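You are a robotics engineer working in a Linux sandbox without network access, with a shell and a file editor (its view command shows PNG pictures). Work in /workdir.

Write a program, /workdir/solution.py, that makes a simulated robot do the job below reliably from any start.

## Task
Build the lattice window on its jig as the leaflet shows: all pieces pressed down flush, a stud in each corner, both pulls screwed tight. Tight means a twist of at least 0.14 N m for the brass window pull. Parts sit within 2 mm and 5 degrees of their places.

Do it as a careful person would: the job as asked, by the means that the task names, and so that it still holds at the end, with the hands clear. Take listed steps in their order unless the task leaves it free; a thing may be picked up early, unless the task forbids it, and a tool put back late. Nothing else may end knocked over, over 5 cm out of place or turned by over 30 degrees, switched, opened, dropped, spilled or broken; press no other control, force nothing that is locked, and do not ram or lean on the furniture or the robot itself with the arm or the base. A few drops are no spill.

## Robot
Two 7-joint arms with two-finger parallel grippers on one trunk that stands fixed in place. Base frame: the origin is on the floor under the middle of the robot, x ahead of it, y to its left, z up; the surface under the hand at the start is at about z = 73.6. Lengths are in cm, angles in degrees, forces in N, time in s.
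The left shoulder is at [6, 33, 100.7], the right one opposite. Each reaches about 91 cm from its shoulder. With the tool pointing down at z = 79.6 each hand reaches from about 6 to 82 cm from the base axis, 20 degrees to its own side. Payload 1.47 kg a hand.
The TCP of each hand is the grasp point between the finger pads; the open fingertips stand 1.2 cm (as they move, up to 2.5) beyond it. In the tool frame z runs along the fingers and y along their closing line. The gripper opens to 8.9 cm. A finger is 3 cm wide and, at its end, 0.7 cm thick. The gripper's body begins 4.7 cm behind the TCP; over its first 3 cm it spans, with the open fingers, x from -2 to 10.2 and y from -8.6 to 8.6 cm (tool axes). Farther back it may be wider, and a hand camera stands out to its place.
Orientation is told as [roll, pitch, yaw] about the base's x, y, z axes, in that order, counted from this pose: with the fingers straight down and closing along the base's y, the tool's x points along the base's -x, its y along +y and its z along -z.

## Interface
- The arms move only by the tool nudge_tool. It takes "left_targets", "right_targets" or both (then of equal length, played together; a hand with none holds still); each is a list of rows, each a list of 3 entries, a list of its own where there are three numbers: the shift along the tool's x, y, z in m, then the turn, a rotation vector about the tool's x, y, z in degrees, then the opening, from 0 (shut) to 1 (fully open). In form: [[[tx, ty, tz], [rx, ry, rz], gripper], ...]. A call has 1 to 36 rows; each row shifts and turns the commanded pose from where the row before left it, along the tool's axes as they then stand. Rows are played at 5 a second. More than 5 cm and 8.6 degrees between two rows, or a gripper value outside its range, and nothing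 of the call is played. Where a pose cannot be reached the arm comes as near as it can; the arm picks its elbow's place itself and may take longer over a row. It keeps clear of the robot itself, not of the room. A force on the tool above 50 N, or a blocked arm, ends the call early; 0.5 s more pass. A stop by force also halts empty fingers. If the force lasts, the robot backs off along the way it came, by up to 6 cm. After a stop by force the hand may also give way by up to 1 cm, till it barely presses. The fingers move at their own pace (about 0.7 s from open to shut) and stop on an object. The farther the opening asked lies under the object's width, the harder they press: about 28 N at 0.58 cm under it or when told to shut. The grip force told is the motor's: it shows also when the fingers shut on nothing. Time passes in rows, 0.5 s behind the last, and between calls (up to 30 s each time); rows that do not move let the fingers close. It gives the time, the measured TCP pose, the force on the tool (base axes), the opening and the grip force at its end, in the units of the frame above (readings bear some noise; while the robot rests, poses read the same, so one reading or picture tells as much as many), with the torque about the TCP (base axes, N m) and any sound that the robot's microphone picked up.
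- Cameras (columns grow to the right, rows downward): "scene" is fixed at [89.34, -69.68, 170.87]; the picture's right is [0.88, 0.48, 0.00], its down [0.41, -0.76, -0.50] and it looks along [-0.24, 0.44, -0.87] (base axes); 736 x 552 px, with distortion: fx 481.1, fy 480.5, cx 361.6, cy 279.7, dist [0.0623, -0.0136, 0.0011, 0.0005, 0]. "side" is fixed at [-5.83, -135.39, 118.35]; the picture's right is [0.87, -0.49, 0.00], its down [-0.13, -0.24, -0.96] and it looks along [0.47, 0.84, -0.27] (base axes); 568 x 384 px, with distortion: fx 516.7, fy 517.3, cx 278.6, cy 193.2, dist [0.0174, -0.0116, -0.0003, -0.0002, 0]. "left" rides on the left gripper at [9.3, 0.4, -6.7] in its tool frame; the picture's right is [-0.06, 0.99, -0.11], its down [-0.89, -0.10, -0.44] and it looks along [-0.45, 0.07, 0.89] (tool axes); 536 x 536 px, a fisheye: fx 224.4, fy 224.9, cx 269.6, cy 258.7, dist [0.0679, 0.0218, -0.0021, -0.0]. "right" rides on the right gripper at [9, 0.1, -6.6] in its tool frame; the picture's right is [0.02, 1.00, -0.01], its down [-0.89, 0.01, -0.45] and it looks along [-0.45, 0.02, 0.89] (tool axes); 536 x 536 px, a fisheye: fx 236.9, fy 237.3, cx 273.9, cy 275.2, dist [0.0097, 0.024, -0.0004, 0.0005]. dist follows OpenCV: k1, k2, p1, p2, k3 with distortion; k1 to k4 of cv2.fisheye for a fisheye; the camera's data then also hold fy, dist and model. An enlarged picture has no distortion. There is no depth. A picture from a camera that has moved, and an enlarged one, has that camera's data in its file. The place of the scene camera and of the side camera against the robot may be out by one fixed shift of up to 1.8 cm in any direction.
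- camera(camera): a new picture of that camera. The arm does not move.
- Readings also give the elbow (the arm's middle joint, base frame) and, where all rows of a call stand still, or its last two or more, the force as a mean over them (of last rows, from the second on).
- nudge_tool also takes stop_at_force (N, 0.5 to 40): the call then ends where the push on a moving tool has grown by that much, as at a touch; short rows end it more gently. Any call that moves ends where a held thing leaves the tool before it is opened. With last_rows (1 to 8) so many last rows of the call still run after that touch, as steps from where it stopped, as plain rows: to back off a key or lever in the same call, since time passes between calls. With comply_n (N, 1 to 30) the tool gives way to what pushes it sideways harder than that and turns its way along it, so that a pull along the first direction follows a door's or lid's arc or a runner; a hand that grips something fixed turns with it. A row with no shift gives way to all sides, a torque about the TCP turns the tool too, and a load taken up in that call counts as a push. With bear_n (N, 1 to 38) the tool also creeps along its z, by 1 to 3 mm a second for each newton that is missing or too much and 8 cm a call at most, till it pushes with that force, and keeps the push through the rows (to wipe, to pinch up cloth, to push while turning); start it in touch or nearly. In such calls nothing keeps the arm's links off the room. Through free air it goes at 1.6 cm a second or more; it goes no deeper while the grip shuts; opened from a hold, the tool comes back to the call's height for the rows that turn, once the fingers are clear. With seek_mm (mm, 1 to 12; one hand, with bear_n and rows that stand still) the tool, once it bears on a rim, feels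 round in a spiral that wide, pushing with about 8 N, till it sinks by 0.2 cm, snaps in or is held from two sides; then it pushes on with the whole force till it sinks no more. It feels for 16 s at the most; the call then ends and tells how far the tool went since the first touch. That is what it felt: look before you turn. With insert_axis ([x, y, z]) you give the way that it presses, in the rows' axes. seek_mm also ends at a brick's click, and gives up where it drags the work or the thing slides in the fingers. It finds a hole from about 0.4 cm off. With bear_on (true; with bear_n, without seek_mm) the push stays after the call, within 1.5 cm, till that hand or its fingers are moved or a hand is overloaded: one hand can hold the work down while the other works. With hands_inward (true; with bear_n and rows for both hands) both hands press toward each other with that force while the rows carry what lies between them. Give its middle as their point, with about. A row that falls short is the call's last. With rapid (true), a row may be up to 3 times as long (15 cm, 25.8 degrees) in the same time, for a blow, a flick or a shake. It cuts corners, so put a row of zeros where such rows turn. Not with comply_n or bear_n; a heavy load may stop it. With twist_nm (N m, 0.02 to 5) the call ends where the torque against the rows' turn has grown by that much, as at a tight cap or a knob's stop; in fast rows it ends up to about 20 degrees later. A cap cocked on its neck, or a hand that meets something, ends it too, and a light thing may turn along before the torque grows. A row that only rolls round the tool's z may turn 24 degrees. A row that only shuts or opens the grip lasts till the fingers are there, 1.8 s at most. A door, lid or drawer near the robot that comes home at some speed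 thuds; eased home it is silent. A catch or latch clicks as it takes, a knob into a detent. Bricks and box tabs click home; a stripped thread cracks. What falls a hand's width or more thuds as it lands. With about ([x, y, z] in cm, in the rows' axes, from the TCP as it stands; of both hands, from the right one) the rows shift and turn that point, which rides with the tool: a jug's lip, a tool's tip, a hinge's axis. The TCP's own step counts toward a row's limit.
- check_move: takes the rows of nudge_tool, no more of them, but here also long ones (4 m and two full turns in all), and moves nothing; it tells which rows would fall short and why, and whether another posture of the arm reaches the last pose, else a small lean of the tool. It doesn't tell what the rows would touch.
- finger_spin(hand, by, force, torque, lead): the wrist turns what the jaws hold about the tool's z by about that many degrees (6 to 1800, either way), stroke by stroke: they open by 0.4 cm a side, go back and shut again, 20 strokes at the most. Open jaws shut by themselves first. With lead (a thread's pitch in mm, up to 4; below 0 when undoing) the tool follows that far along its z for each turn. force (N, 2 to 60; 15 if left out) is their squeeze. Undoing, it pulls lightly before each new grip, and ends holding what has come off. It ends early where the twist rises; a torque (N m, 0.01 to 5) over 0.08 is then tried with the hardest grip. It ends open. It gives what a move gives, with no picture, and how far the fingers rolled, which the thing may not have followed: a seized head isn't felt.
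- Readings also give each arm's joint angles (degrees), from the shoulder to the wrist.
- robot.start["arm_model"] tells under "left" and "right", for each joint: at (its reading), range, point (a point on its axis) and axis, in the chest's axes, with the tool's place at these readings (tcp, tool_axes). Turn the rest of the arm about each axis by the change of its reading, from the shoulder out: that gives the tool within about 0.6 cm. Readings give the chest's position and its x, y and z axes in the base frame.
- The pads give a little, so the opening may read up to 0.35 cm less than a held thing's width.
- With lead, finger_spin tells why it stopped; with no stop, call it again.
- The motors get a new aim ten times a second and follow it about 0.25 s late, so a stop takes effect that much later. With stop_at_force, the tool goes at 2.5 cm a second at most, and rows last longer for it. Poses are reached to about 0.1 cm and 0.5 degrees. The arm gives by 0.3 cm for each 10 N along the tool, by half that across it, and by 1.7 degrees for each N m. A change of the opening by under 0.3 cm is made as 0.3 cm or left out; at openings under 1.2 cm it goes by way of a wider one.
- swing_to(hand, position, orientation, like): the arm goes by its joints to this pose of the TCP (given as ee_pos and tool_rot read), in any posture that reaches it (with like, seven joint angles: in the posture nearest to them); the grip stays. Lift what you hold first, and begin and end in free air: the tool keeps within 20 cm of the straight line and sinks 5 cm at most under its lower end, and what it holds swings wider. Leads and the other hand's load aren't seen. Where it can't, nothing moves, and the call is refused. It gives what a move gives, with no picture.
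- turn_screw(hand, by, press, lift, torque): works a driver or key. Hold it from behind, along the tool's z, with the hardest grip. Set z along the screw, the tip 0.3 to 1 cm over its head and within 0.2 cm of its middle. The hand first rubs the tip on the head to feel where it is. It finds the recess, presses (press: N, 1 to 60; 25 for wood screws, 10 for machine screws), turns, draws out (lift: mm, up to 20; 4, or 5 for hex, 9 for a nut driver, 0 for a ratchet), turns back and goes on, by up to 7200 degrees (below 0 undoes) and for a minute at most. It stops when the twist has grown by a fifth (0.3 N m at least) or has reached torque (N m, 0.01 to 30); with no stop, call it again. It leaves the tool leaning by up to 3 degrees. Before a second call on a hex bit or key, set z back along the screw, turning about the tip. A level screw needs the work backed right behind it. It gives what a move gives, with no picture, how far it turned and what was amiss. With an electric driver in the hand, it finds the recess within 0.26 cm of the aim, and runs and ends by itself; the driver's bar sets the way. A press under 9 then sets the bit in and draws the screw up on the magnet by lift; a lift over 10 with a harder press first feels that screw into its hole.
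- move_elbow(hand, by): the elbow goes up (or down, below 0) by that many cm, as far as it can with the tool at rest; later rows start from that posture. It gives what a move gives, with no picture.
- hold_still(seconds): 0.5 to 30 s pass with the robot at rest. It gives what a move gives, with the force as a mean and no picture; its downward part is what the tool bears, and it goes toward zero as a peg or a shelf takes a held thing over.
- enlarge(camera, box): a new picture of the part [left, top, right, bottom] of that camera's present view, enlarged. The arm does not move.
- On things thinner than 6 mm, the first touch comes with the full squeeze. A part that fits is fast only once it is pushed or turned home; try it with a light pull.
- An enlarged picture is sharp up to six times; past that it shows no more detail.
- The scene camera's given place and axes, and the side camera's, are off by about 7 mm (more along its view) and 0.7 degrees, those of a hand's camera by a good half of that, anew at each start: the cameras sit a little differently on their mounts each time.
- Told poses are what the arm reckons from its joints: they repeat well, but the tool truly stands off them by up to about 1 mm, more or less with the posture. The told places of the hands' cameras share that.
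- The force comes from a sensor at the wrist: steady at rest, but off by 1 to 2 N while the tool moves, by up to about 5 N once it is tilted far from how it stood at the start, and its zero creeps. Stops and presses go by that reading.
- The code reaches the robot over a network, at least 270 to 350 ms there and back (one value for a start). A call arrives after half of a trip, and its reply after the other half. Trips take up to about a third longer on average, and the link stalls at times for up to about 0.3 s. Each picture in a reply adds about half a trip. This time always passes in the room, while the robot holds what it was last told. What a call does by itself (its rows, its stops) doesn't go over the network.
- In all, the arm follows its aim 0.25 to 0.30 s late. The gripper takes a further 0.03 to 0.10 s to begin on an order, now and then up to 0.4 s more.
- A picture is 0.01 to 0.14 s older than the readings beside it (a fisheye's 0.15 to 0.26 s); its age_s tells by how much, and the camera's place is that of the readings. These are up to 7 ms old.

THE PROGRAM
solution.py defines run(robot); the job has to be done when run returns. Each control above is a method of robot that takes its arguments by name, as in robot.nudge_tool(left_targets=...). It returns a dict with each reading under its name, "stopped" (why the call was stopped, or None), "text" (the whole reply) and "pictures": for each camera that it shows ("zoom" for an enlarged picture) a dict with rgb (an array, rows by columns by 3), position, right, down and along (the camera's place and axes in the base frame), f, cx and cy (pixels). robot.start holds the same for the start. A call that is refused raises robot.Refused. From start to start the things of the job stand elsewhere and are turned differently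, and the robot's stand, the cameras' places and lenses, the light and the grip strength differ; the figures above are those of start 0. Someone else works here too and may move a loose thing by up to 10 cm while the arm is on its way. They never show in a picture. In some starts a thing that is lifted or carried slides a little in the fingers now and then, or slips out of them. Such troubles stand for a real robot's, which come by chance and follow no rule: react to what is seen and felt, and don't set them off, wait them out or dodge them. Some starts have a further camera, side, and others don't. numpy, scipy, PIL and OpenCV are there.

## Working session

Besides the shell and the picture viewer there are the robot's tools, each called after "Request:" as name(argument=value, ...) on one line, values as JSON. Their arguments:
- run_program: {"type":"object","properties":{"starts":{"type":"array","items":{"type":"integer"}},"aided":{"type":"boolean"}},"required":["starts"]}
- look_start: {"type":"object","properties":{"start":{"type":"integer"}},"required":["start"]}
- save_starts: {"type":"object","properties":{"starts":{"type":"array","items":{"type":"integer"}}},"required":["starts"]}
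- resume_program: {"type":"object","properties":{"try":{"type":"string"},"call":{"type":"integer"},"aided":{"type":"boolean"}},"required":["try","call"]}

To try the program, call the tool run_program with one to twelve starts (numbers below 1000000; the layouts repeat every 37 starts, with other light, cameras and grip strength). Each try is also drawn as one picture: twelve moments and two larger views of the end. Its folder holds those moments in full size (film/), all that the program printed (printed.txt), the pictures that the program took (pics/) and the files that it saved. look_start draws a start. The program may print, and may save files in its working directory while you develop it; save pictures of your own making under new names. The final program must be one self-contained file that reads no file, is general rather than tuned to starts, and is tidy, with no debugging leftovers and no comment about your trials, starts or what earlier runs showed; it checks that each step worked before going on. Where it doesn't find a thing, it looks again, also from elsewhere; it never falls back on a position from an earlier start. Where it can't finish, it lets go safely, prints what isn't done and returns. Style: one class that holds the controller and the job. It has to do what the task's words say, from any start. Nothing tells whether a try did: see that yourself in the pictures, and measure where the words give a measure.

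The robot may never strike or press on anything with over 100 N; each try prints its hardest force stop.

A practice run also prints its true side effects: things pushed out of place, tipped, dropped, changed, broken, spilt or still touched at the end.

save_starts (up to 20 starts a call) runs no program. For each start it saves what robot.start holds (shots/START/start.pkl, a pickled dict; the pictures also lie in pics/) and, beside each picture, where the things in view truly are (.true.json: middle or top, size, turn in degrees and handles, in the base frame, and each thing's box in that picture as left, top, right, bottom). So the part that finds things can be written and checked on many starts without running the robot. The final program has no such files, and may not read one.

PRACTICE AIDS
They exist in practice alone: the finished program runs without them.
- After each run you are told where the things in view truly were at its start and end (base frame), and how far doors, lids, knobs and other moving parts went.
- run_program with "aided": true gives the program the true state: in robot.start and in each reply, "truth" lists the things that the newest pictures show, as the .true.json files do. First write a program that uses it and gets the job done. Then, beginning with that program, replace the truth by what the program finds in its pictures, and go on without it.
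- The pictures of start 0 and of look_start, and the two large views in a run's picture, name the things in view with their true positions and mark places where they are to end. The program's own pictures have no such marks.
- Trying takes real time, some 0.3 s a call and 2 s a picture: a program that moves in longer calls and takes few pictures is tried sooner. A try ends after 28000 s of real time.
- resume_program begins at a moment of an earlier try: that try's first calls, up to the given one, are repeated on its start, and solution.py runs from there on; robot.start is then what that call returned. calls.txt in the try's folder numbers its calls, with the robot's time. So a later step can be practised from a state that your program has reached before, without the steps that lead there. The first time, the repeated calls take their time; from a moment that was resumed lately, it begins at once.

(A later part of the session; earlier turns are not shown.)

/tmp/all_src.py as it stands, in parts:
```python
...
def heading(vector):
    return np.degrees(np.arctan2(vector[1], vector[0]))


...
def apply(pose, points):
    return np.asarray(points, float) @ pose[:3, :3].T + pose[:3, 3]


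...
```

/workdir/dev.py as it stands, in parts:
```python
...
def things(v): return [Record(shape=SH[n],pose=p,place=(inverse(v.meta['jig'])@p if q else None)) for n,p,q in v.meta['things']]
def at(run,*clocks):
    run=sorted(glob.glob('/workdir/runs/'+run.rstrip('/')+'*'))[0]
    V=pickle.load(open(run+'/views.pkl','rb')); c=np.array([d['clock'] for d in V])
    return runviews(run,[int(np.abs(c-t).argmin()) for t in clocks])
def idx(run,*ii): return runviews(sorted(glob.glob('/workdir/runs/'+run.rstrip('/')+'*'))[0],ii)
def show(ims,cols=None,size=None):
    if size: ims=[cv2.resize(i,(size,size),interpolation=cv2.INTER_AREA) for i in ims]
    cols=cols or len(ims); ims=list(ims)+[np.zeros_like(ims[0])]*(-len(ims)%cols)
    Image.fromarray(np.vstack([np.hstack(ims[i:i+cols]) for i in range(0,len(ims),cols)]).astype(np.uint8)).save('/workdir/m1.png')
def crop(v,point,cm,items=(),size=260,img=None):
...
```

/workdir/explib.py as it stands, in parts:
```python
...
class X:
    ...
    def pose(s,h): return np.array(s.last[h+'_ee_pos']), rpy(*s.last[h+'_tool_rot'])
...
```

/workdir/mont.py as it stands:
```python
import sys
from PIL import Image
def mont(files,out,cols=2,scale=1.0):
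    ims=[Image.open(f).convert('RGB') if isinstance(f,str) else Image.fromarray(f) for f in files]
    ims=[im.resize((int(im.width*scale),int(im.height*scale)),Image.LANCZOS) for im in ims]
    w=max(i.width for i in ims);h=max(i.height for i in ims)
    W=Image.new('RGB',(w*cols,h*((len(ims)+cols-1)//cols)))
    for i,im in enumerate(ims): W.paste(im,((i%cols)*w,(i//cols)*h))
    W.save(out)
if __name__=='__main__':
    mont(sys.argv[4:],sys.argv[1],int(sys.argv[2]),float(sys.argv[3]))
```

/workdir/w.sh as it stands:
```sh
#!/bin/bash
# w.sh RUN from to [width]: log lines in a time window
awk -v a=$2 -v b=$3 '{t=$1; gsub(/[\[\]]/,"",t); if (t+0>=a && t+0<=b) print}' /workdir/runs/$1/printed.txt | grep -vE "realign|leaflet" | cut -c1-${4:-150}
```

Request:
run_program(starts=[124,125,127,129,130,131,132,134], aided=true)

```text
start 124: the program ran to its end; ended at 2051 s after 945 calls; force stops 0; side effects: none; picture: runs/061_start124/film.png
truly, at the start (base frame, cm): long frame piece middle [66.4, 35.4, 74.4], turned 2.0 degrees; long frame piece middle [60.8, 22.8, 74.4], turned 5.0 degrees; long lattice bar middle [73.5, -47.0, 74.4], turned -171.0 degrees; long lattice bar middle [72.7, -32.4, 74.4], turned 175.0 degrees; long lattice bar middle [61.9, 49.5, 74.4], turned 22.0 degrees; short frame piece middle [63.7, -56.4, 74.4], turned -23.0 degrees; short frame piece middle [58.9, 29.6, 74.4], turned -3.0 degrees; short lattice bar middle [67.4, -26.5, 74.4], turned 3.0 degrees; short lattice bar middle [66.3, -36.4, 74.4], turned -5.0 degrees; short lattice bar middle [78.2, -41.0, 74.4], turned -1.0 degrees; short lattice bar middle [66.4, 17.6, 74.4], turned 11.0 degrees; short lattice bar middle [67.9, -19.7, 74.4], turned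 -177.0 degrees; iron corner stud middle [46.6, -2.9, 75.0], turned -34.0 degrees; iron corner stud middle [55.0, 10.8, 75.0], turned 98.0 degrees; iron corner stud middle [48.4, 16.4, 75.0], turned 93.0 degrees; iron corner stud middle [50.2, -20.2, 75.0], turned -16.0 degrees
truly, at the end (base frame, cm): long frame piece middle [79.0, 0.0, 75.6], turned -85.0 degrees; long frame piece middle [59.4, -1.7, 75.6], turned -85.0 degrees; long lattice bar middle [64.6, -1.2, 75.6], turned -85.0 degrees; long lattice bar middle [69.2, -0.8, 75.6], turned -85.0 degrees; long lattice bar middle [73.8, -0.4, 75.6], turned -85.0 degrees; short frame piece middle [70.4, -14.5, 75.6], turned 5.0 degrees; short frame piece middle [68.0, 12.9, 75.6], turned 5.0 degrees; short lattice bar middle [69.6, -5.2, 75.6], turned 5.0 degrees; short lattice bar middle [70.0, -9.6, 75.6], turned 5.0 degrees; short lattice bar middle [68.8, 3.6, 75.6], turned 5.0 degrees; short lattice bar middle [68.4, 8.0, 75.6], turned 5.0 degrees; short lattice bar middle [69.2, -0.8, 75.6], turned -175.0 degrees; iron corner stud middle [77.8, 13.8, 76.4], turned -1.0 degrees; iron corner stud middle [80.2, -13.7, 76.4], turned 141.0 degrees; iron corner stud middle [58.2, 12.1, 76.4], turned 86.0 degrees; iron corner stud middle [60.7, -15.4, 76.4], turned -6.0 degrees
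ealign [-0.27 -0.14 -0.07]
The window is built.
                                                                                                                                                                                                                                                                                                                                                                                                                                                                                                                                                                                                                                                                                                                                                                                                                                                                                                                                                                                                                                                                                                                                                                                                                                                                                                                                                                                                                                                                                                                                                                                                                                                                                                                                                                                                                                                                                                                                                                                                                                                                                                                                                                                                                                                                                                                                                                                                                                                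                                                                                                  .

start 125: the program ran to its end; ended at 2440 s after 1172 calls; force stops 0; side effects: none; picture: runs/061_start125/film.png
truly, at the start (base frame, cm): long frame piece middle [63.4, -18.9, 74.1], turned -167.0 degrees; long frame piece middle [59.8, 27.2, 74.1], turned -6.0 degrees; long lattice bar middle [61.4, -53.7, 74.1], turned 166.0 degrees; long lattice bar middle [60.6, -39.5, 74.1], turned 173.0 degrees; long lattice bar middle [60.4, 49.5, 74.1], turned -170.0 degrees; short frame piece middle [72.9, -33.2, 74.1], turned -171.0 degrees; short frame piece middle [66.1, -29.5, 74.1], turned -172.0 degrees; short lattice bar middle [67.5, 34.2, 74.1], turned -173.0 degrees; short lattice bar middle [59.7, 21.4, 74.1], turned -174.0 degrees; short lattice bar middle [70.4, -23.6, 74.1], turned 1.0 degrees; short lattice bar middle [63.8, 38.2, 74.1], turned -177.0 degrees; short lattice bar middle [63.9, -47.0, 74.1], turned 2.0 degrees; iron corner stud middle [48.2, -14.5, 74.7], turned -79.0 degrees; iron corner stud middle [66.0, -14.3, 74.7], turned 40.0 degrees; iron corner stud middle [43.9, -5.7, 74.7], turned 161.0 degrees; iron corner stud middle [51.2, 5.2, 74.7], turned -155.0 degrees
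truly, at the end (base frame, cm): long frame piece middle [55.1, 2.2, 75.3], turned -88.0 degrees; long frame piece middle [74.8, 3.1, 75.3], turned -88.0 degrees; long lattice bar middle [65.0, 2.7, 75.3], turned -88.0 degrees; long lattice bar middle [60.4, 2.5, 75.3], turned -88.0 degrees; long lattice bar middle [69.6, 2.8, 75.3], turned 92.0 degrees; short frame piece middle [64.4, 16.4, 75.3], turned -178.0 degrees; short frame piece middle [65.6, -11.1, 75.3], turned -178.0 degrees; short lattice bar middle [64.8, 7.1, 75.3], turned -178.0 degrees; short lattice bar middle [65.0, 2.7, 75.3], turned -178.0 degrees; short lattice bar middle [65.1, -1.7, 75.3], turned 2.0 degrees; short lattice bar middle [64.6, 11.5, 75.3], turned -178.0 degrees; short lattice bar middle [65.3, -6.1, 75.3], turned 2.0 degrees; iron corner stud middle [54.6, 16.0, 76.1], turned -6.0 degrees; iron corner stud middle [75.3, -10.7, 76.1], turned 138.0 degrees; iron corner stud middle [74.2, 16.8, 76.1], turned 69.0 degrees; iron corner stud middle [55.8, -11.5, 76.1], turned 180.0 degrees
ealign [-0.23 -0.15 -0.17]
The window is built.
                                                                                                                                                                                                                                                                                                                                                                                                                                                                                                                                                                                                                                                                                                                                                                                                                                                                                                                                                                                                                                                                                                                                                                                                                                                                                                            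                                                                                                                                                                                                                                                                                                                                                                                                                                                                                                                                                                                                                                                                                                                                                                                                                                                                                                                                                                                                                                                                                                                                                                                                                                      .

start 127: the program ran to its end; ended at 2900 s after 1498 calls; force stops 0; side effects: none; picture: runs/061_start127/film.png
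truly, at the start (base frame, cm): long frame piece middle [68.4, 25.3, 75.8], turned 0.0 degrees; long frame piece middle [64.5, 30.4, 75.8], turned 0.0 degrees; long lattice bar middle [49.9, -31.6, 75.8], turned 91.0 degrees; long lattice bar middle [67.7, -45.4, 75.8], turned -167.0 degrees; long lattice bar middle [69.8, -24.8, 75.8], turned -169.0 degrees; short frame piece middle [66.5, -19.5, 75.8], turned 16.0 degrees; short frame piece middle [68.1, -39.5, 75.8], turned -174.0 degrees; short lattice bar middle [67.4, 34.4, 75.8], turned 2.0 degrees; short lattice bar middle [80.9, -29.4, 75.8], turned 9.0 degrees; short lattice bar middle [69.4, -56.1, 75.8], turned 178.0 degrees; short lattice bar middle [71.6, 53.2, 75.8], turned -160.0 degrees; short lattice bar middle [67.9, 39.7, 75.8], turned -2.0 degrees; iron corner stud middle [47.7, -5.1, 76.3], turned 117.0 degrees; iron corner stud middle [53.8, -15.5, 76.3], turned -175.0 degrees; iron corner stud middle [49.9, 25.2, 76.3], turned 76.0 degrees; iron corner stud middle [68.2, -34.6, 76.3], turned -39.0 degrees
truly, at the end (base frame, cm): long frame piece middle [60.3, 3.6, 77.0], turned -88.0 degrees; long frame piece middle [79.9, 4.3, 77.0], turned -88.0 degrees; long lattice bar middle [74.7, 4.1, 77.0], turned -88.0 degrees; long lattice bar middle [70.1, 4.0, 77.0], turned -88.0 degrees; long lattice bar middle [65.5, 3.8, 77.0], turned -88.0 degrees; short frame piece middle [70.7, -9.8, 77.0], turned 2.0 degrees; short frame piece middle [69.6, 17.7, 77.0], turned -178.0 degrees; short lattice bar middle [70.1, 4.0, 77.0], turned 2.0 degrees; short lattice bar middle [70.3, -0.4, 77.0], turned 2.0 degrees; short lattice bar middle [70.5, -4.8, 77.0], turned -178.0 degrees; short lattice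 bar middle [70.0, 8.4, 77.0], turned -178.0 degrees; short lattice bar middle [69.8, 12.7, 77.0], turned 2.0 degrees; iron corner stud middle [79.4, 18.1, 77.7], turned 153.0 degrees; iron corner stud middle [80.5, -9.5, 77.7], turned 155.0 degrees; iron corner stud middle [59.8, 17.3, 77.7], turned 84.0 degrees; iron corner stud middle [60.9, -10.2, 77.7], turned -27.0 degrees
ealign [ 0.14 -0.22  0.14]
The window is built.
                                                                                                                                                                                                                                                                                                                                                                                                                                                                                                                                                                                                                                                                                                                                                                                                                                                                                                                                                                                                                                                                                                                                                                                                                                                                                                                                                                                                                                                                                                                                                                                                                                                                                                                                                                                                                                                                                                                                                                                                                                                  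                                                                                                                                                                                                                                                                                                                                                                                                                                                                                                .

start 129: the program ran to its end; ended at 2122 s after 974 calls; force stops 0; side effects: none; picture: runs/061_start129/film.png
truly, at the start (base frame, cm): long frame piece middle [58.3, -35.4, 75.2], turned 179.0 degrees; long frame piece middle [61.8, 25.0, 75.2], turned -4.0 degrees; long lattice bar middle [63.9, 30.9, 75.2], turned 2.0 degrees; long lattice bar middle [65.4, -27.5, 75.2], turned -6.0 degrees; long lattice bar middle [68.8, 49.8, 75.2], turned 34.0 degrees; short frame piece middle [54.8, -41.1, 75.2], turned -175.0 degrees; short frame piece middle [67.1, 35.4, 75.2], turned 177.0 degrees; short lattice bar middle [63.7, -31.6, 75.2], turned 0.0 degrees; short lattice bar middle [57.1, 19.6, 75.2], turned -173.0 degrees; short lattice bar middle [65.8, -18.9, 75.2], turned 4.0 degrees; short lattice bar middle [69.8, -54.0, 75.2], turned -2.0 degrees; short lattice bar middle [59.0, -47.2, 75.2], turned 9.0 degrees; iron corner stud middle [44.9, -6.3, 75.8], turned 67.0 degrees; iron corner stud middle [51.5, -21.0, 75.8], turned -79.0 degrees; iron corner stud middle [44.1, -13.2, 75.8], turned -140.0 degrees; iron corner stud middle [43.4, 11.5, 75.8], turned -79.0 degrees
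truly, at the end (base frame, cm): long frame piece middle [76.6, -0.8, 76.4], turned -90.0 degrees; long frame piece middle [57.0, -0.7, 76.4], turned -90.0 degrees; long lattice bar middle [71.4, -0.8, 76.4], turned 90.0 degrees; long lattice bar middle [62.2, -0.7, 76.4], turned 90.0 degrees; long lattice bar middle [66.8, -0.7, 76.4], turned 90.0 degrees; short frame piece middle [66.8, -14.5, 76.4], turned 180.0 degrees; short frame piece middle [66.9, 13.1, 76.4], turned 180.0 degrees; short lattice bar middle [66.8, -0.7, 76.4], turned 0.0 degrees; short lattice bar middle [66.9, 8.1, 76.4], turned 180.0 degrees; short lattice bar middle [66.8, 3.7, 76.4], turned 0.0 degrees; short lattice bar middle [66.8, -9.5, 76.4], turned 0.0 degrees; short lattice bar middle [66.8, -5.1, 76.4], turned 0.0 degrees; iron corner stud middle [76.6, -14.6, 77.2], turned 151.0 degrees; iron corner stud middle [57.1, 13.1, 77.2], turned -49.0 degrees; iron corner stud middle [57.0, -14.5, 77.2], turned -142.0 degrees; iron corner stud middle [76.8, 13.0, 77.2], turned -44.0 degrees
ealign [-0.12 -0.21  0.11]
The window is built.
                                                                                                                                                                                                                                                                                                                                                                                                                                                                                                                                                                                                                                                                                                                                                                                                                                                                                                                                                                                                                                                                                                                                                                                                                                                                                                               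                                                                                                                                                                                                                                                                                                                                                                                                                                                                                                                                                                                                                                                                                                                                                                                                                                                                                                                                                                                                                                                                                                                                                                                                                                   .

start 130: the program ran to its end; ended at 2810 s after 1386 calls; force stops 0; side effects: none; picture: runs/061_start130/film.png
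truly, at the start (base frame, cm): long frame piece middle [60.8, 31.6, 74.5], turned -7.0 degrees; long frame piece middle [64.3, 50.9, 74.5], turned -180.0 degrees; long lattice bar middle [58.9, 62.1, 74.5], turned 12.0 degrees; long lattice bar middle [58.4, 45.2, 74.5], turned 3.0 degrees; long lattice bar middle [77.1, -37.6, 74.5], turned 177.0 degrees; short frame piece middle [50.2, -20.2, 74.5], turned -91.0 degrees; short frame piece middle [73.1, 42.0, 74.5], turned -166.0 degrees; short lattice bar middle [65.1, -21.8, 74.5], turned 6.0 degrees; short lattice bar middle [69.8, -25.6, 74.5], turned 11.0 degrees; short lattice bar middle [75.9, -47.6, 74.5], turned 4.0 degrees; short lattice bar middle [69.3, -31.6, 74.5], turned -1.0 degrees; short lattice bar middle [65.7, -16.8, 74.5], turned -5.0 degrees; iron corner stud middle [51.5, 37.1, 75.1], turned -22.0 degrees; iron corner stud middle [66.9, 27.2, 75.1], turned -63.0 degrees; iron corner stud middle [53.4, 4.0, 75.1], turned 177.0 degrees; iron corner stud middle [61.1, -11.2, 75.1], turned -6.0 degrees
truly, at the end (base frame, cm): long frame piece middle [57.4, 9.0, 75.7], turned -84.0 degrees; long frame piece middle [76.9, 10.9, 75.7], turned 96.0 degrees; long lattice bar middle [71.8, 10.4, 75.7], turned -84.0 degrees; long lattice bar middle [67.2, 9.9, 75.7], turned -84.0 degrees; long lattice bar middle [62.6, 9.5, 75.7], turned 96.0 degrees; short frame piece middle [68.6, -3.8, 75.7], turned 5.0 degrees; short frame piece middle [65.9, 23.7, 75.7], turned -174.0 degrees; short lattice bar middle [67.2, 9.9, 75.7], turned 6.0 degrees; short lattice bar middle [66.3, 18.7, 75.7], turned 6.0 degrees; short lattice bar middle [68.0, 1.2, 75.7], turned 6.0 degrees; short lattice bar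 middle [67.6, 5.6, 75.7], turned 6.0 degrees; short lattice bar middle [66.7, 14.3, 75.7], turned 6.0 degrees; iron corner stud middle [56.1, 22.7, 76.5], turned -39.0 degrees; iron corner stud middle [75.6, 24.7, 76.5], turned 16.0 degrees; iron corner stud middle [78.3, -2.8, 76.5], turned -94.0 degrees; iron corner stud middle [58.8, -4.7, 76.5], turned 14.0 degrees
ealign [ 0.3  -0.37 -0.11]
The window is built.
                                                                                                                                                                                                                                                                                                                                                                                                                                                                                                                                                                                                                                                                                                                                                                                                                                                                                                                                                                                                                                                                                                                                                                                                                                                                                                                                                                                                                                                                                                                                                                                                                                                                                                                                                                                                                                                                                                                                                                                                                                                           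                                                                                                                                                                                                                                                                                                                                                                                                                                                                                       .

start 131: the program ran to its end; ended at 3612 s after 2122 calls; force stops 0; side effects: none; picture: runs/061_start131/film.png
truly, at the start (base frame, cm): long frame piece middle [63.4, 25.0, 74.2], turned 8.0 degrees; long frame piece middle [62.2, 30.0, 74.2], turned 9.0 degrees; long lattice bar middle [68.1, -20.5, 74.2], turned -168.0 degrees; long lattice bar middle [76.9, -42.5, 74.2], turned -2.0 degrees; long lattice bar middle [62.5, 37.4, 74.2], turned -174.0 degrees; short frame piece middle [66.9, -14.0, 74.2], turned -3.0 degrees; short frame piece middle [56.4, 55.8, 74.2], turned 179.0 degrees; short lattice bar middle [69.1, -24.3, 74.2], turned 5.0 degrees; short lattice bar middle [75.2, -26.7, 74.2], turned 4.0 degrees; short lattice bar middle [67.5, -33.5, 74.2], turned 1.0 degrees; short lattice bar middle [68.6, -37.9, 74.2], turned 7.0 degrees; short lattice bar middle [60.8, 41.6, 74.2], turned -170.0 degrees; iron corner stud middle [43.2, 32.3, 74.8], turned 56.0 degrees; iron corner stud middle [49.8, -20.0, 74.8], turned 76.0 degrees; iron corner stud middle [47.5, -6.6, 74.8], turned -105.0 degrees; iron corner stud middle [52.7, 3.9, 74.8], turned -134.0 degrees
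truly, at the end (base frame, cm): long frame piece middle [57.9, 5.2, 75.4], turned -83.0 degrees; long frame piece middle [77.4, 7.6, 75.4], turned -83.0 degrees; long lattice bar middle [63.1, 5.9, 75.4], turned -83.0 degrees; long lattice bar middle [67.6, 6.4, 75.4], turned 97.0 degrees; long lattice bar middle [72.2, 7.0, 75.4], turned -83.0 degrees; short frame piece middle [69.3, -7.3, 75.4], turned 7.0 degrees; short frame piece middle [66.0, 20.1, 75.4], turned -173.0 degrees; short lattice bar middle [68.7, -2.3, 75.4], turned 7.0 degrees; short lattice bar middle [67.6, 6.4, 75.4], turned 7.0 degrees; short lattice bar middle [67.1, 10.8, 75.4], turned 7.0 degrees; short lattice bar middle [68.1, 2.0, 75.4], turned 7.0 degrees; short lattice bar middle [66.5, 15.1, 75.4], turned -173.0 degrees; iron corner stud middle [59.6, -8.5, 76.2], turned 19.0 degrees; iron corner stud middle [75.7, 21.3, 76.2], turned 179.0 degrees; iron corner stud middle [56.2, 18.9, 76.2], turned -55.0 degrees; iron corner stud middle [54.7, -1.6, 74.1], turned -138.0 degrees
  5.45 -1.09]
Not built in: 1 x stud, 2 x pull.
                                                                                                                                                                                                                                                                                                                                                                                                                                                                                                                                                                                                                                                                                                                                                                                                                                                                                                                                                                                                                                                                                                                                                                                                                                                                                                                      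                                                                                                                                                                                                                                                                                                                                                                                                                                                                                                                                                                                                                                                                                                                                                                                                                                                                                                                                                                                                                                                                                                                                                                                                                            .

start 132: the program ran to its end; ended at 2178 s after 1361 calls; force stops 1, the hardest at 50 N; side effects: none; picture: runs/061_start132/film.png
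truly, at the start (base frame, cm): long frame piece middle [55.0, -33.3, 74.4], turned 175.0 degrees; long frame piece middle [61.5, 27.4, 74.4], turned -14.0 degrees; long lattice bar middle [57.8, -38.9, 74.4], turned -3.0 degrees; long lattice bar middle [50.1, -41.4, 74.4], turned 176.0 degrees; long lattice bar middle [61.9, 22.2, 74.4], turned 161.0 degrees; short frame piece middle [54.4, -18.9, 74.4], turned 2.0 degrees; short frame piece middle [66.7, 51.8, 74.4], turned 135.0 degrees; short lattice bar middle [58.1, -29.4, 74.4], turned -7.0 degrees; short lattice bar middle [57.2, -23.5, 74.4], turned 4.0 degrees; short lattice bar middle [57.6, 43.5, 74.4], turned 171.0 degrees; short lattice bar middle [54.3, 35.8, 74.4], turned -177.0 degrees; short lattice bar middle [44.7, -54.7, 74.4], turned -58.0 degrees; iron corner stud middle [59.3, 18.5, 75.0], turned 31.0 degrees; iron corner stud middle [44.2, 23.9, 75.0], turned 40.0 degrees; iron corner stud middle [40.1, 24.7, 75.0], turned 159.0 degrees; iron corner stud middle [37.4, 2.6, 75.0], turned -170.0 degrees
truly, at the end (base frame, cm): long frame piece middle [49.7, 2.1, 75.6], turned -95.0 degrees; long frame piece middle [69.2, 0.5, 75.6], turned -95.0 degrees; long lattice bar middle [59.4, 1.3, 75.6], turned 85.0 degrees; long lattice bar middle [54.8, 1.7, 75.6], turned 85.0 degrees; long lattice bar middle [64.0, 0.9, 75.6], turned 85.0 degrees; short frame piece middle [56.3, -30.8, 74.4], turned -23.0 degrees; short frame piece middle [60.6, 15.1, 75.6], turned 175.0 degrees; short lattice bar middle [56.4, -37.1, 74.4], turned -35.0 degrees; short lattice bar middle [55.5, -32.9, 74.4], turned -23.0 degrees; short lattice bar middle [57.6, 43.5, 74.4], turned 171.0 degrees; short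 lattice bar middle [54.3, 35.8, 74.4], turned -177.0 degrees; short lattice bar middle [44.7, -54.7, 74.4], turned -58.0 degrees; iron corner stud middle [57.8, 19.6, 74.3], turned 52.0 degrees; iron corner stud middle [44.2, 23.9, 75.0], turned 40.0 degrees; iron corner stud middle [40.1, 24.7, 75.0], turned 159.0 degrees; iron corner stud middle [37.4, 2.6, 75.0], turned -170.0 degrees
ece, 5 x short lattice bar, 4 x stud, 2 x pull.
                                                                                                                                                                                                                                                                                                                                                                                                                                                                                                                                                                                                                                                                                                                                                                                                                                                                                                                                                                                                                                                                                                                                                                                                                                                                                                                                                                                                                                                                                                                                                                                                                                                                                                                                                                                                                                                                                                                                                                                                                                        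                                                                                                                                                                                                                                                                                                                                                                                                                                                                                                          .

start 134: the program ran to its end; ended at 2269 s after 1120 calls; force stops 0; side effects: none; picture: runs/061_start134/film.png
truly, at the start (base frame, cm): long frame piece middle [56.6, -32.5, 75.4], turned -178.0 degrees; long frame piece middle [59.7, -55.2, 75.4], turned 168.0 degrees; long lattice bar middle [59.2, 14.0, 75.4], turned -6.0 degrees; long lattice bar middle [63.4, 32.4, 75.4], turned 0.0 degrees; long lattice bar middle [67.2, 40.9, 75.4], turned -1.0 degrees; short frame piece middle [64.4, 19.7, 75.4], turned -4.0 degrees; short frame piece middle [60.9, -47.9, 75.4], turned 178.0 degrees; short lattice bar middle [69.8, -22.7, 75.4], turned -3.0 degrees; short lattice bar middle [62.8, -39.1, 75.4], turned 2.0 degrees; short lattice bar middle [59.3, -28.0, 75.4], turned -3.0 degrees; short lattice bar middle [53.1, -43.2, 75.4], turned -175.0 degrees; short lattice bar middle [57.6, 25.9, 75.4], turned -8.0 degrees; iron corner stud middle [50.6, -2.9, 76.0], turned 67.0 degrees; iron corner stud middle [50.8, -16.9, 76.0], turned -66.0 degrees; iron corner stud middle [52.8, -36.5, 76.0], turned 43.0 degrees; iron corner stud middle [42.4, 1.8, 76.0], turned -149.0 degrees
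truly, at the end (base frame, cm): long frame piece middle [74.3, -5.3, 76.6], turned 89.0 degrees; long frame piece middle [54.6, -4.9, 76.6], turned -91.0 degrees; long lattice bar middle [69.0, -5.2, 76.6], turned -91.0 degrees; long lattice bar middle [59.8, -5.0, 76.6], turned -91.0 degrees; long lattice bar middle [64.4, -5.1, 76.6], turned 89.0 degrees; short frame piece middle [64.7, 8.7, 76.6], turned -1.0 degrees; short frame piece middle [64.2, -18.9, 76.6], turned 179.0 degrees; short lattice bar middle [64.5, -0.7, 76.6], turned -1.0 degrees; short lattice bar middle [64.3, -9.5, 76.6], turned -1.0 degrees; short lattice bar middle [64.4, -5.1, 76.6], turned -1.0 degrees; short lattice bar middle [64.2, -13.9, 76.6], turned 179.0 degrees; short lattice bar middle [64.6, 3.7, 76.6], turned -1.0 degrees; iron corner stud middle [74.0, -19.1, 77.4], turned 80.0 degrees; iron corner stud middle [74.6, 8.5, 77.4], turned -82.0 degrees; iron corner stud middle [54.4, -18.7, 77.4], turned 62.0 degrees; iron corner stud middle [54.9, 8.9, 77.4], turned -166.0 degrees
ealign [-0.41 -0.36 -0.01]
The window is built.
                                                                                                                                                                                                                                                                                                                                                                                                                                                                                                                                                                                                                                                                                                                                                                                                                                                                                                                                                                                                                                                                                                                                                                                                                                                                                                              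                                                                                                                                                                                                                                                                                                                                                                                                                                                                                                                                                                                                                                                                                                                                                                                                                                                                                                                                                                                                                                                                                                                                                                                                                                    .
```

```bash
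cd /workdir; cat > st.sh <<'EOF'
#!/bin/bash
# stress summary: st.sh RUN_startN [from clock] [lines]
grep -v '^[ .]*$' /workdir/runs/$1/printed.txt | grep -v "realign\|elbow" | awk -v t=${2:-0} '{c=substr($1,2)+0} c>=t && /SETBACK/{print prev, "<<", $3} c>=t && /PUT|DRAG|dragged|DOUBT|LODGED|missing \[\(|Error|refused|inspect piece|passed its/{print} {prev=substr($0,1,100)}' | cut -c1-170 | head -${3:-50}
EOF
chmod +x st.sh; ./st.sh 061_start132 0 70; echo; ./w.sh 061_start131 2300 3700 170 | grep -v "elbow\|realign\|survey missing \[\]" | tail -62
```

```text
[210] survey missing [('stud', 1)] views 7
[343] TESTDROP [ 3.33 15.45  7.9 ] << 1
[417] inspect piece long frame piece [62.88 16.28 76.42] [0.19 0.17 0.17 0.12 0.96 0.42 0.52 0.31 0.61 0.35 0.5  0.56] -> 0 [-0.    0.04  1.  ] view 67
[553] TESTDROP [ 2.15 -8.8   7.9 ] << 1
[614] inspect piece long lattice bar [ 53.86 -18.48  76.8 ] [0.18 0.1  0.21 0.1  0.99 0.5  0.47 0.68 0.71 0.39 0.51 0.75] -> 0 [0.06 0.06 1.  ] view 93
[704] TESTDROP [-4.37 -9.11  7.76] << 1
[765] inspect piece long lattice bar [ 50.15 -10.3   76.7 ] [0.26 0.15 0.23 0.14 0.98 0.55 0.43 0.35 0.68 0.29 0.41 0.48] -> 2 [-0.   -0.01 -1.  ] view 112
[877] TESTDROP [  2.3  -13.83   7.81] << 1
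[933] inspect piece short frame piece [ 56.58 -22.57  74.9 ] [0.43 0.29 0.77 0.26 0.57 0.42 0.53 0.35 0.49 0.42 0.51 0.58] -> 2 [ 0.  0. -1.] view 132
[943] inspect piece short lattice bar [ 58.05 -30.15  74.54] [0.91 0.41 0.62 0.36 0.91 0.53 0.38 0.36 0.61 0.34 0.35 0.45] -> 0 [ 0. -0.  1.] view 135
[953] inspect piece short lattice bar [ 57.05 -24.24  74.51] [0.97 0.5  0.64 0.62 0.98 0.57 0.51 0.43 0.63 0.48 0.62 0.49] -> 0 [ 0. -0.  1.] view 138
[1043]   closed  4.61 [-0.01  0.02 -0.01] << 1
[1109] inspect piece short frame piece [ 56.53 -23.54  74.78] [0.51 0.26 0.77 0.28 0.78 0.65 0.47 0.53 0.49 0.45 0.48 0.57] -> 2 [-0. -0. -1.] view 160
[1119] inspect piece short lattice bar [ 56.99 -25.27  74.52] [0.97 0.56 0.63 0.74 0.98 0.58 0.57 0.44 0.64 0.77 0.71 0.64] -> 0 [ 0. -0.  1.] view 163
[1139]   closed  4.13 [0.16 0.11 0.26] << 2
[1202] inspect piece short frame piece [ 56.59 -23.68  74.48] [0.56 0.23 0.83 0.24 0.83 0.74 0.53 0.51 0.55 0.45 0.53 0.56] -> 2 [ 0. -0. -1.] view 178
[1212] inspect piece short lattice bar [ 57.94 -30.76  74.51] [0.89 0.4  0.6  0.46 0.89 0.48 0.37 0.36 0.6  0.36 0.33 0.42] -> 0 [ 0. -0.  1.] view 181
[1222] inspect piece short lattice bar [ 56.81 -26.06  74.52] [0.94 0.54 0.7  0.63 0.95 0.47 0.54 0.38 0.7  0.67 0.63 0.45] -> 0 [ 0. -0.  1.] view 184
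[1249]   closed  4.61 [-0.01 -0.01 -0.09] << 3
[1312] inspect piece short frame piece [ 56.51 -25.14  74.46] [0.51 0.33 0.79 0.46 0.78 0.68 0.47 0.44 0.5  0.46 0.41 0.5 ] -> 2 [-0. -0. -1.] view 199
[1322] inspect piece short lattice bar [ 57.81 -31.48  74.52] [0.89 0.39 0.6  0.44 0.89 0.48 0.36 0.37 0.6  0.33 0.33 0.44] -> 0 [ 0. -0.  1.] view 202
[1332] inspect piece short lattice bar [ 56.72 -27.02  74.55] [0.98 0.55 0.64 0.71 0.98 0.56 0.57 0.44 0.65 0.69 0.69 0.49] -> 0 [ 0. -0.  1.] view 205
[1360]   closed  4.61 [0.02 0.03 0.02] << 4
[1416] inspect piece short frame piece [ 56.45 -26.03  74.47] [0.53 0.31 0.87 0.28 0.87 0.7  0.5  0.45 0.54 0.44 0.47 0.54] -> 2 [-0. -0. -1.] view 223
[1425] inspect piece short lattice bar [ 57.63 -32.52  74.51] [0.92 0.41 0.66 0.45 0.92 0.46 0.38 0.39 0.63 0.37 0.33 0.5 ] -> 0 [ 0. -0.  1.] view 226
[1435] inspect piece short lattice bar [ 56.48 -27.84  74.53] [0.97 0.57 0.65 0.7  0.98 0.57 0.52 0.43 0.65 0.84 0.67 0.73] -> 0 [ 0. -0.  1.] view 229
[1461]   closed  4.64 [0.06 0.19 0.19] << 5
[1523] inspect piece short frame piece [ 56.44 -27.16  74.69] [0.61 0.45 0.99 0.38 0.99 0.59 0.58 0.55 0.62 0.58 0.52 0.97] -> 2 [-0. -0. -1.] view 247
[1533] inspect piece short lattice bar [ 57.52 -33.09  74.49] [0.93 0.41 0.68 0.35 0.92 0.48 0.39 0.38 0.64 0.36 0.33 0.49] -> 0 [ 0. -0.  1.] view 250
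[1543] inspect piece short lattice bar [ 56.44 -28.83  74.49] [0.95 0.51 0.64 0.7  0.97 0.57 0.39 0.41 0.65 0.69 0.67 0.61] -> 0 [ 0. -0.  1.] view 253
[1563]   closed  4.61 [0.16 0.26 0.45] << 6
[1619] inspect piece short frame piece [ 56.53 -27.88  74.52] [0.54 0.35 0.88 0.3  0.91 0.74 0.54 0.38 0.53 0.44 0.51 0.53] -> 2 [-0. -0. -1.] view 268
[1628] inspect piece short lattice bar [ 57.33 -33.83  74.5 ] [0.9  0.4  0.66 0.43 0.9  0.48 0.37 0.41 0.63 0.32 0.32 0.48] -> 0 [ 0. -0.  1.] view 271
[1638] inspect piece short lattice bar [ 56.34 -29.62  74.54] [0.93 0.53 0.65 0.68 0.93 0.54 0.55 0.39 0.64 0.82 0.66 0.65] -> 0 [ 0. -0.  1.] view 274
[1672]   closed  4.54 [0.04 0.14 0.19] << 7
[1740] inspect piece short frame piece [ 56.33 -28.47  74.5 ] [0.62 0.25 0.83 0.25 0.62 0.45 0.2  0.58 0.83 0.63 0.52 0.36] -> 2 [ 0. -0. -1.] view 292
[1750] inspect piece short lattice bar [ 57.09 -34.91  74.49] [0.9  0.4  0.63 0.43 0.9  0.5  0.37 0.4  0.63 0.36 0.31 0.47] -> 0 [ 0. -0.  1.] view 295
[1764] inspect piece short lattice bar [ 56.24 -30.73  74.49] [0.95 0.53 0.76 0.65 0.94 0.54 0.55 0.4  0.71 0.82 0.69 0.66] -> 0 [ 0. -0.  1.] view 298
[1796]   closed  4.61 [ 0.05 -0.02 -0.03] << 8
[1863] inspect piece short frame piece [ 56.38 -29.51  74.67] [0.57 0.3  0.81 0.29 0.82 0.48 0.49 0.46 0.49 0.45 0.49 0.61] -> 2 [ 0. -0. -1.] view 316
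[1872] inspect piece short lattice bar [ 56.99 -35.3   74.52] [0.91 0.39 0.66 0.4  0.91 0.73 0.37 0.46 0.62 0.33 0.32 0.49] -> 0 [ 0. -0.  1.] view 319
[1882] inspect piece short lattice bar [ 56.11 -31.17  74.53] [0.95 0.54 0.64 0.67 0.95 0.55 0.43 0.48 0.64 0.81 0.66 0.63] -> 0 [ 0. -0.  1.] view 322
[1901]   closed  3.68 [ 0.06  0.   -0.02] << 9
[1983] inspect piece short lattice bar [ 56.91 -35.91  74.47] [0.91 0.46 0.64 0.46 0.91 0.48 0.37 0.47 0.6  0.34 0.45 0.54] -> 0 [ 0. -0.  1.] view 337
[1993] inspect piece short lattice bar [ 55.81 -31.71  75.04] [0.63 0.32 0.41 0.45 0.51 0.53 0.31 0.31 0.45 0.53 0.53 0.56] -> 0 [ 0. -0.  1.] view 340
[2088] survey missing [('short frame piece', 1)] views 327
[2150] inspect piece short frame piece [ 56.21 -30.43  74.62] [0.63 0.41 0.97 0.38 0.97 0.58 0.59 0.57 0.63 0.55 0.55 0.98] -> 2 [-0. -0. -1.] view 374
[2166]   STOP stopped in row 1 (right hand): the force on the tool passed its limit at 50 N (the reading [ 62.84 -31.83   4.19] [-0.06 -0.11 -0.37]

[2916] inspect stud [54.86 -3.75  0.7 ] [-0.8   0.58 -0.15] 0.58 views 506 
[2926] inspect stud [65.64 -1.36  2.77] [-0.93  0.05  0.36] 0.47 views 509 
[2940] inspect stud [ 64.   -71.26   3.3 ] [-0.17  0.44 -0.88] 0.29 views 512 ALT
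[2951] inspect stud [64.75  3.18  2.74] [ 0.38 -0.91  0.18] 0.42 views 515 ALT
[2963] inspect stud [66.81 -6.14  1.45] [ 0.71  0.02 -0.71] 0.4 views 518 
[2980] inspect stud [85.27 12.76  2.92] [-0.53  0.16 -0.83] 0.67 views 521 
[2990] inspect stud [70.81 -5.37  2.6 ] [-0.97 -0.04  0.26] 0.52 views 524 
[2999] inspect stud [75.57 -4.57  3.25] [-0.97  0.09  0.23] 0.48 views 527 
[3008] inspect stud [74.7   4.47  3.93] [0.57 0.43 0.7 ] 0.43 views 530 
[3008] DOUBTFUL stud [54.86 -3.75 74.29] 0.58
[3008] DRAG stud [54.86 -3.75 74.29] [-0.24  1.48  0.  ] left
[3021]   dragged [1.7, -1.1, 3.4] [ 0.06  1.33 -0.17]
[3023] SETBACK 8
[3077] inspect stud [55.14 -3.5   0.73] [ 0.64 -0.76  0.08] 0.54 views 543 
[3093] inspect stud [48.14 15.85  0.75] [-0.42  0.87  0.26] 0.4 views 546 
[3103] inspect stud [55.12 -3.51  1.19] [ 0.67 -0.71 -0.22] 0.51 views 549 ALT
[3113] inspect stud [55.02 -3.32  1.26] [ 0.57 -0.82  0.1 ] 0.48 views 552 
[3122] inspect stud [54.95 -3.26  1.51] [ 0.6  -0.8   0.08] 0.52 views 555 
[3132] inspect stud [73.01 17.84  3.91] [-0.95 -0.32  0.01] 0.45 views 558 ALT
[3143] inspect stud [61.06 -1.95  2.81] [-1.    0.08  0.04] 0.47 views 561 
[3153] inspect stud [65.47 -1.19  2.89] [ 0.34 -0.92  0.2 ] 0.55 views 564 ALT
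[3163] inspect stud [55.12 -3.35  1.15] [ 0.59 -0.76  0.27] 0.48 views 567 
[3172] inspect stud [60.34  2.66  2.79] [ 0.36 -0.93  0.08] 0.53 views 570 ALT
[3182] inspect stud [59.47 11.13  2.8 ] [-0.99  0.06  0.16] 0.5 views 573 
[3195] inspect stud [ 61.   -65.72   1.16] [ 0.  0. -1.] 0.0 views 576 
[3205] inspect stud [ 61.53 -65.95   0.82] [-0.03  0.16 -0.99] 0.0 views 579 
[3218] inspect stud [64.77  3.15  2.8 ] [ 0.37 -0.91  0.2 ] 0.42 views 582 ALT
[3235] inspect stud [64.42  7.2   2.42] [-0.35  0.1   0.93] 0.36 views 585 
[3245] inspect stud [75.42 -4.78  2.66] [-1.   -0.03 -0.02] 0.49 views 588 
[3254] inspect stud [59.84  7.13  3.05] [ 0.35 -0.93  0.09] 0.72 views 591 ALT
[3254] move stud 25.4 from [59.84  7.13 76.49] [ 0.35 -0.93  0.09] to [ 70.27 -12.36  74.23] [-0. -1.  0.] 0 4.7
[3254] take stud right [0.03 0.91 1.48] 0 4.6
[3264]   seen [0.1  0.01 0.  ] [-0.  0.  0.] 0.72 True
[3271]   seen [0.21 0.03 0.  ] [-0.  0.  0.] 0.69 True
[3277]   closed  4.64 [ 0.   -0.04  0.01]
[3279] SETBACK 9
[3329] inspect stud [54.91 -3.19  1.52] [ 0.59 -0.8   0.09] 0.48 views 606 
[3339] inspect stud [55.02 -3.49  1.25] [ 0.64 -0.77 -0.05] 0.52 views 609 ALT
[3348] inspect stud [55.26 -3.55  0.8 ] [ 0.59 -0.8   0.09] 0.52 views 612 
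[3357] inspect stud [59.8   7.    2.78] [ 0.17 -0.91  0.39] 0.43 views 615 
[3367] inspect stud [72.84 17.82  4.  ] [-0.96 -0.29 -0.02] 0.45 views 618 ALT
[3377] inspect stud [59.21 11.35  2.81] [ 0.37 -0.92  0.15] 0.53 views 621 ALT
[3387] inspect stud [65.68 -1.43  2.88] [-0.98  0.05  0.18] 0.5 views 624 
[3397] inspect stud [60.84 -1.75  2.94] [ 0.36 -0.93  0.12] 0.48 views 627 ALT
[3406] inspect stud [60.32  2.59  2.81] [ 0.36 -0.92  0.18] 0.52 views 630 ALT
[3416] inspect stud [75.4   4.13  2.82] [0.97 0.22 0.05] 0.42 views 633 
[3431] inspect stud [ 64.08 -69.81   3.9 ] [-0.19  0.49 -0.85] 0.29 views 636 ALT
[3445] inspect stud [64.77  3.2   2.79] [ 0.35 -0.91  0.2 ] 0.41 views 639 ALT
[3455] inspect stud [74.86 -0.07  3.23] [-0.94  0.1   0.33] 0.51 views 642 ALT
[3468] inspect stud [ 59.72 -67.47   0.8 ] [ 0.  0. -1.] 0.0 views 645 
[3483] inspect stud [59.76  7.38  3.04] [-0.13 -0.79  0.6 ] 0.37 views 648 
[3493] inspect stud [59.82  6.96  2.83] [ 0.37 -0.92  0.14] 0.54 views 651 ALT
[3502] inspect stud [73.24 12.84  2.81] [-1.    0.05  0.04] 0.51 views 654 
[3512] inspect stud [75.45 -4.78  2.72] [-0.95 -0.    0.32] 0.49 views 657 ALT
[3527] inspect stud [66.78 -6.36  1.53] [ 0.68 -0.09 -0.72] 0.35 views 660 ALT
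[3536] inspect stud [61.48 -6.79  1.8 ] [-0.97 -0.22 -0.14] 0.46 views 663 
[3552] inspect stud [64.2   8.53  2.54] [ 0.06  0.98 -0.2 ] 0.47 views 666 ALT
[3561] inspect stud [70.81 -5.41  2.36] [-1.    0.    0.04] 0.48 views 669 ALT
[3577] inspect stud [ 89.18 -65.14   3.1 ] [-0.56 -0.09  0.82] 0.32 views 672 
[3577] DOUBTFUL stud [55.02 -3.49 74.69] 0.52
[3577] DRAG stud [55.02 -3.49 74.69] [-0.93  5.42  0.  ] right
[3598]   dragged [0.8, -0.7, -0.9] [-0.86  5.45 -1.09]
```

```bash
cd /workdir && ./w.sh 061_start132 1010 1045 170 | grep -v elbow;  ./w.sh 061_start132 1119 1140 170 | grep -v elbow; ./w.sh 061_start132 1222 1250 170 | grep -v elbow; ./w.sh 061_start132 2150 2180 170 | grep -v elbow; cat > t22.py <<'EOF'
from dev import *
ims=[]
V=idx('061_start132',160,161,162)
V2=at('061_start132',1038,1134,1244)
T=things(V2[1]); near=[t for t in T if t.place is None and abs(t.pose[1,3]+25)<7 and not t.shape.turned]
for t in near: print(t.shape.name,apply(t.pose,.9*Z),heading(t.pose[:3,0]),t.pose[2,:3])
P=np.array([56.5,-24,74.5])
for v in V: ims.append(crop(v,P,14,[(t.shape.solids,t.pose) for t in near],size=480))
for v in V2: ims.append(crop(v,apply(v.tool,4*Z),9,size=480))
show(ims,3)
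EOF
python3 t22.py
```

```text
[1018] plan short frame piece 12.44 [  0.  -13.8   0. ] 0
[1018] take short frame piece right [-6.9   0.14  0.32] 19 4.6
[1028]   seen [-0.23 -0.47 -0.01] [ 0.   -0.01 -0.18] 0.73 0
[1037]   seen [-0.12  0.03 -0.01] [ 0.   -0.01  0.26] 0.71 0
[1043]   closed  4.61 [-0.01  0.02 -0.01]
[1045] SETBACK 1
[1119] inspect piece short lattice bar [ 56.99 -25.27  74.52] [0.97 0.56 0.63 0.74 0.98 0.58 0.57 0.44 0.64 0.77 0.71 0.64] -> 0 [ 0. -0.  1.] view 163
[1119] survey missing [] views 150
[1119] plan short frame piece 12.44 [  0.  -13.8   0. ] 0
[1119] take short frame piece right [-6.9   0.14  0.32] 19 4.1
[1126]   seen [-0.26 -0.45 -0.  ] [ 0.   -0.01 -0.32] 0.8 True
[1132]   seen [-0.14  0.03 -0.01] [ 0.   -0.02  0.38] 0.69 True
[1139]   closed  4.13 [0.16 0.11 0.26]
[1222] inspect piece short lattice bar [ 56.81 -26.06  74.52] [0.94 0.54 0.7  0.63 0.95 0.47 0.54 0.38 0.7  0.67 0.63 0.45] -> 0 [ 0. -0.  1.] view 184
[1222] survey missing [] views 168
[1222] plan short frame piece 13.36 [  0.  -13.8   0. ] 0
[1222] take short frame piece left [2.3  0.14 0.32] 19 4.6
[1233]   seen [ 0.06 -0.53  0.  ] [ 0.   0.  -0.7] 0.7 True
[1242]   seen [-0.02  0.08  0.02] [-0.    0.01  0.63] 0.63 True
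[1249]   closed  4.61 [-0.01 -0.01 -0.09]
[2150] inspect piece short frame piece [ 56.21 -30.43  74.62] [0.63 0.41 0.97 0.38 0.97 0.58 0.59 0.57 0.63 0.55 0.55 0.98] -> 2 [-0. -0. -1.] view 374
[2150] survey missing [] views 364
[2150] plan short frame piece 14.15 [  0.  -13.8   0. ] 0
[2150] take short frame piece right [-6.9   0.14  0.32] 19 3.7
[2155]   seen [-0.29 -0.38 -0.01] [ 0.   -0.01 -0.5 ] 0.81 True
[2162]   seen [-0.1   0.03 -0.01] [ 0.   -0.01  0.45] 0.72 True
[2166]   STOP stopped in row 1 (right hand): the force on the tool passed its limit at 50 N (the reading [ 62.84 -31.83   4.19] [-0.06 -0.11 -0.37]
[2168]   closed  3.68 [0.09 0.14 0.32]
short lattice bar [ 58.04 -30.14  74.52] 170.4473891248935 [ 0. -0.  1.]
short lattice bar [ 56.99 -25.36  74.44] 174.47039806882452 [ 0. -0.  1.]
short frame piece [ 56.29 -23.92  74.42] 174.68878079834238 [-0. -0. -1.]
```

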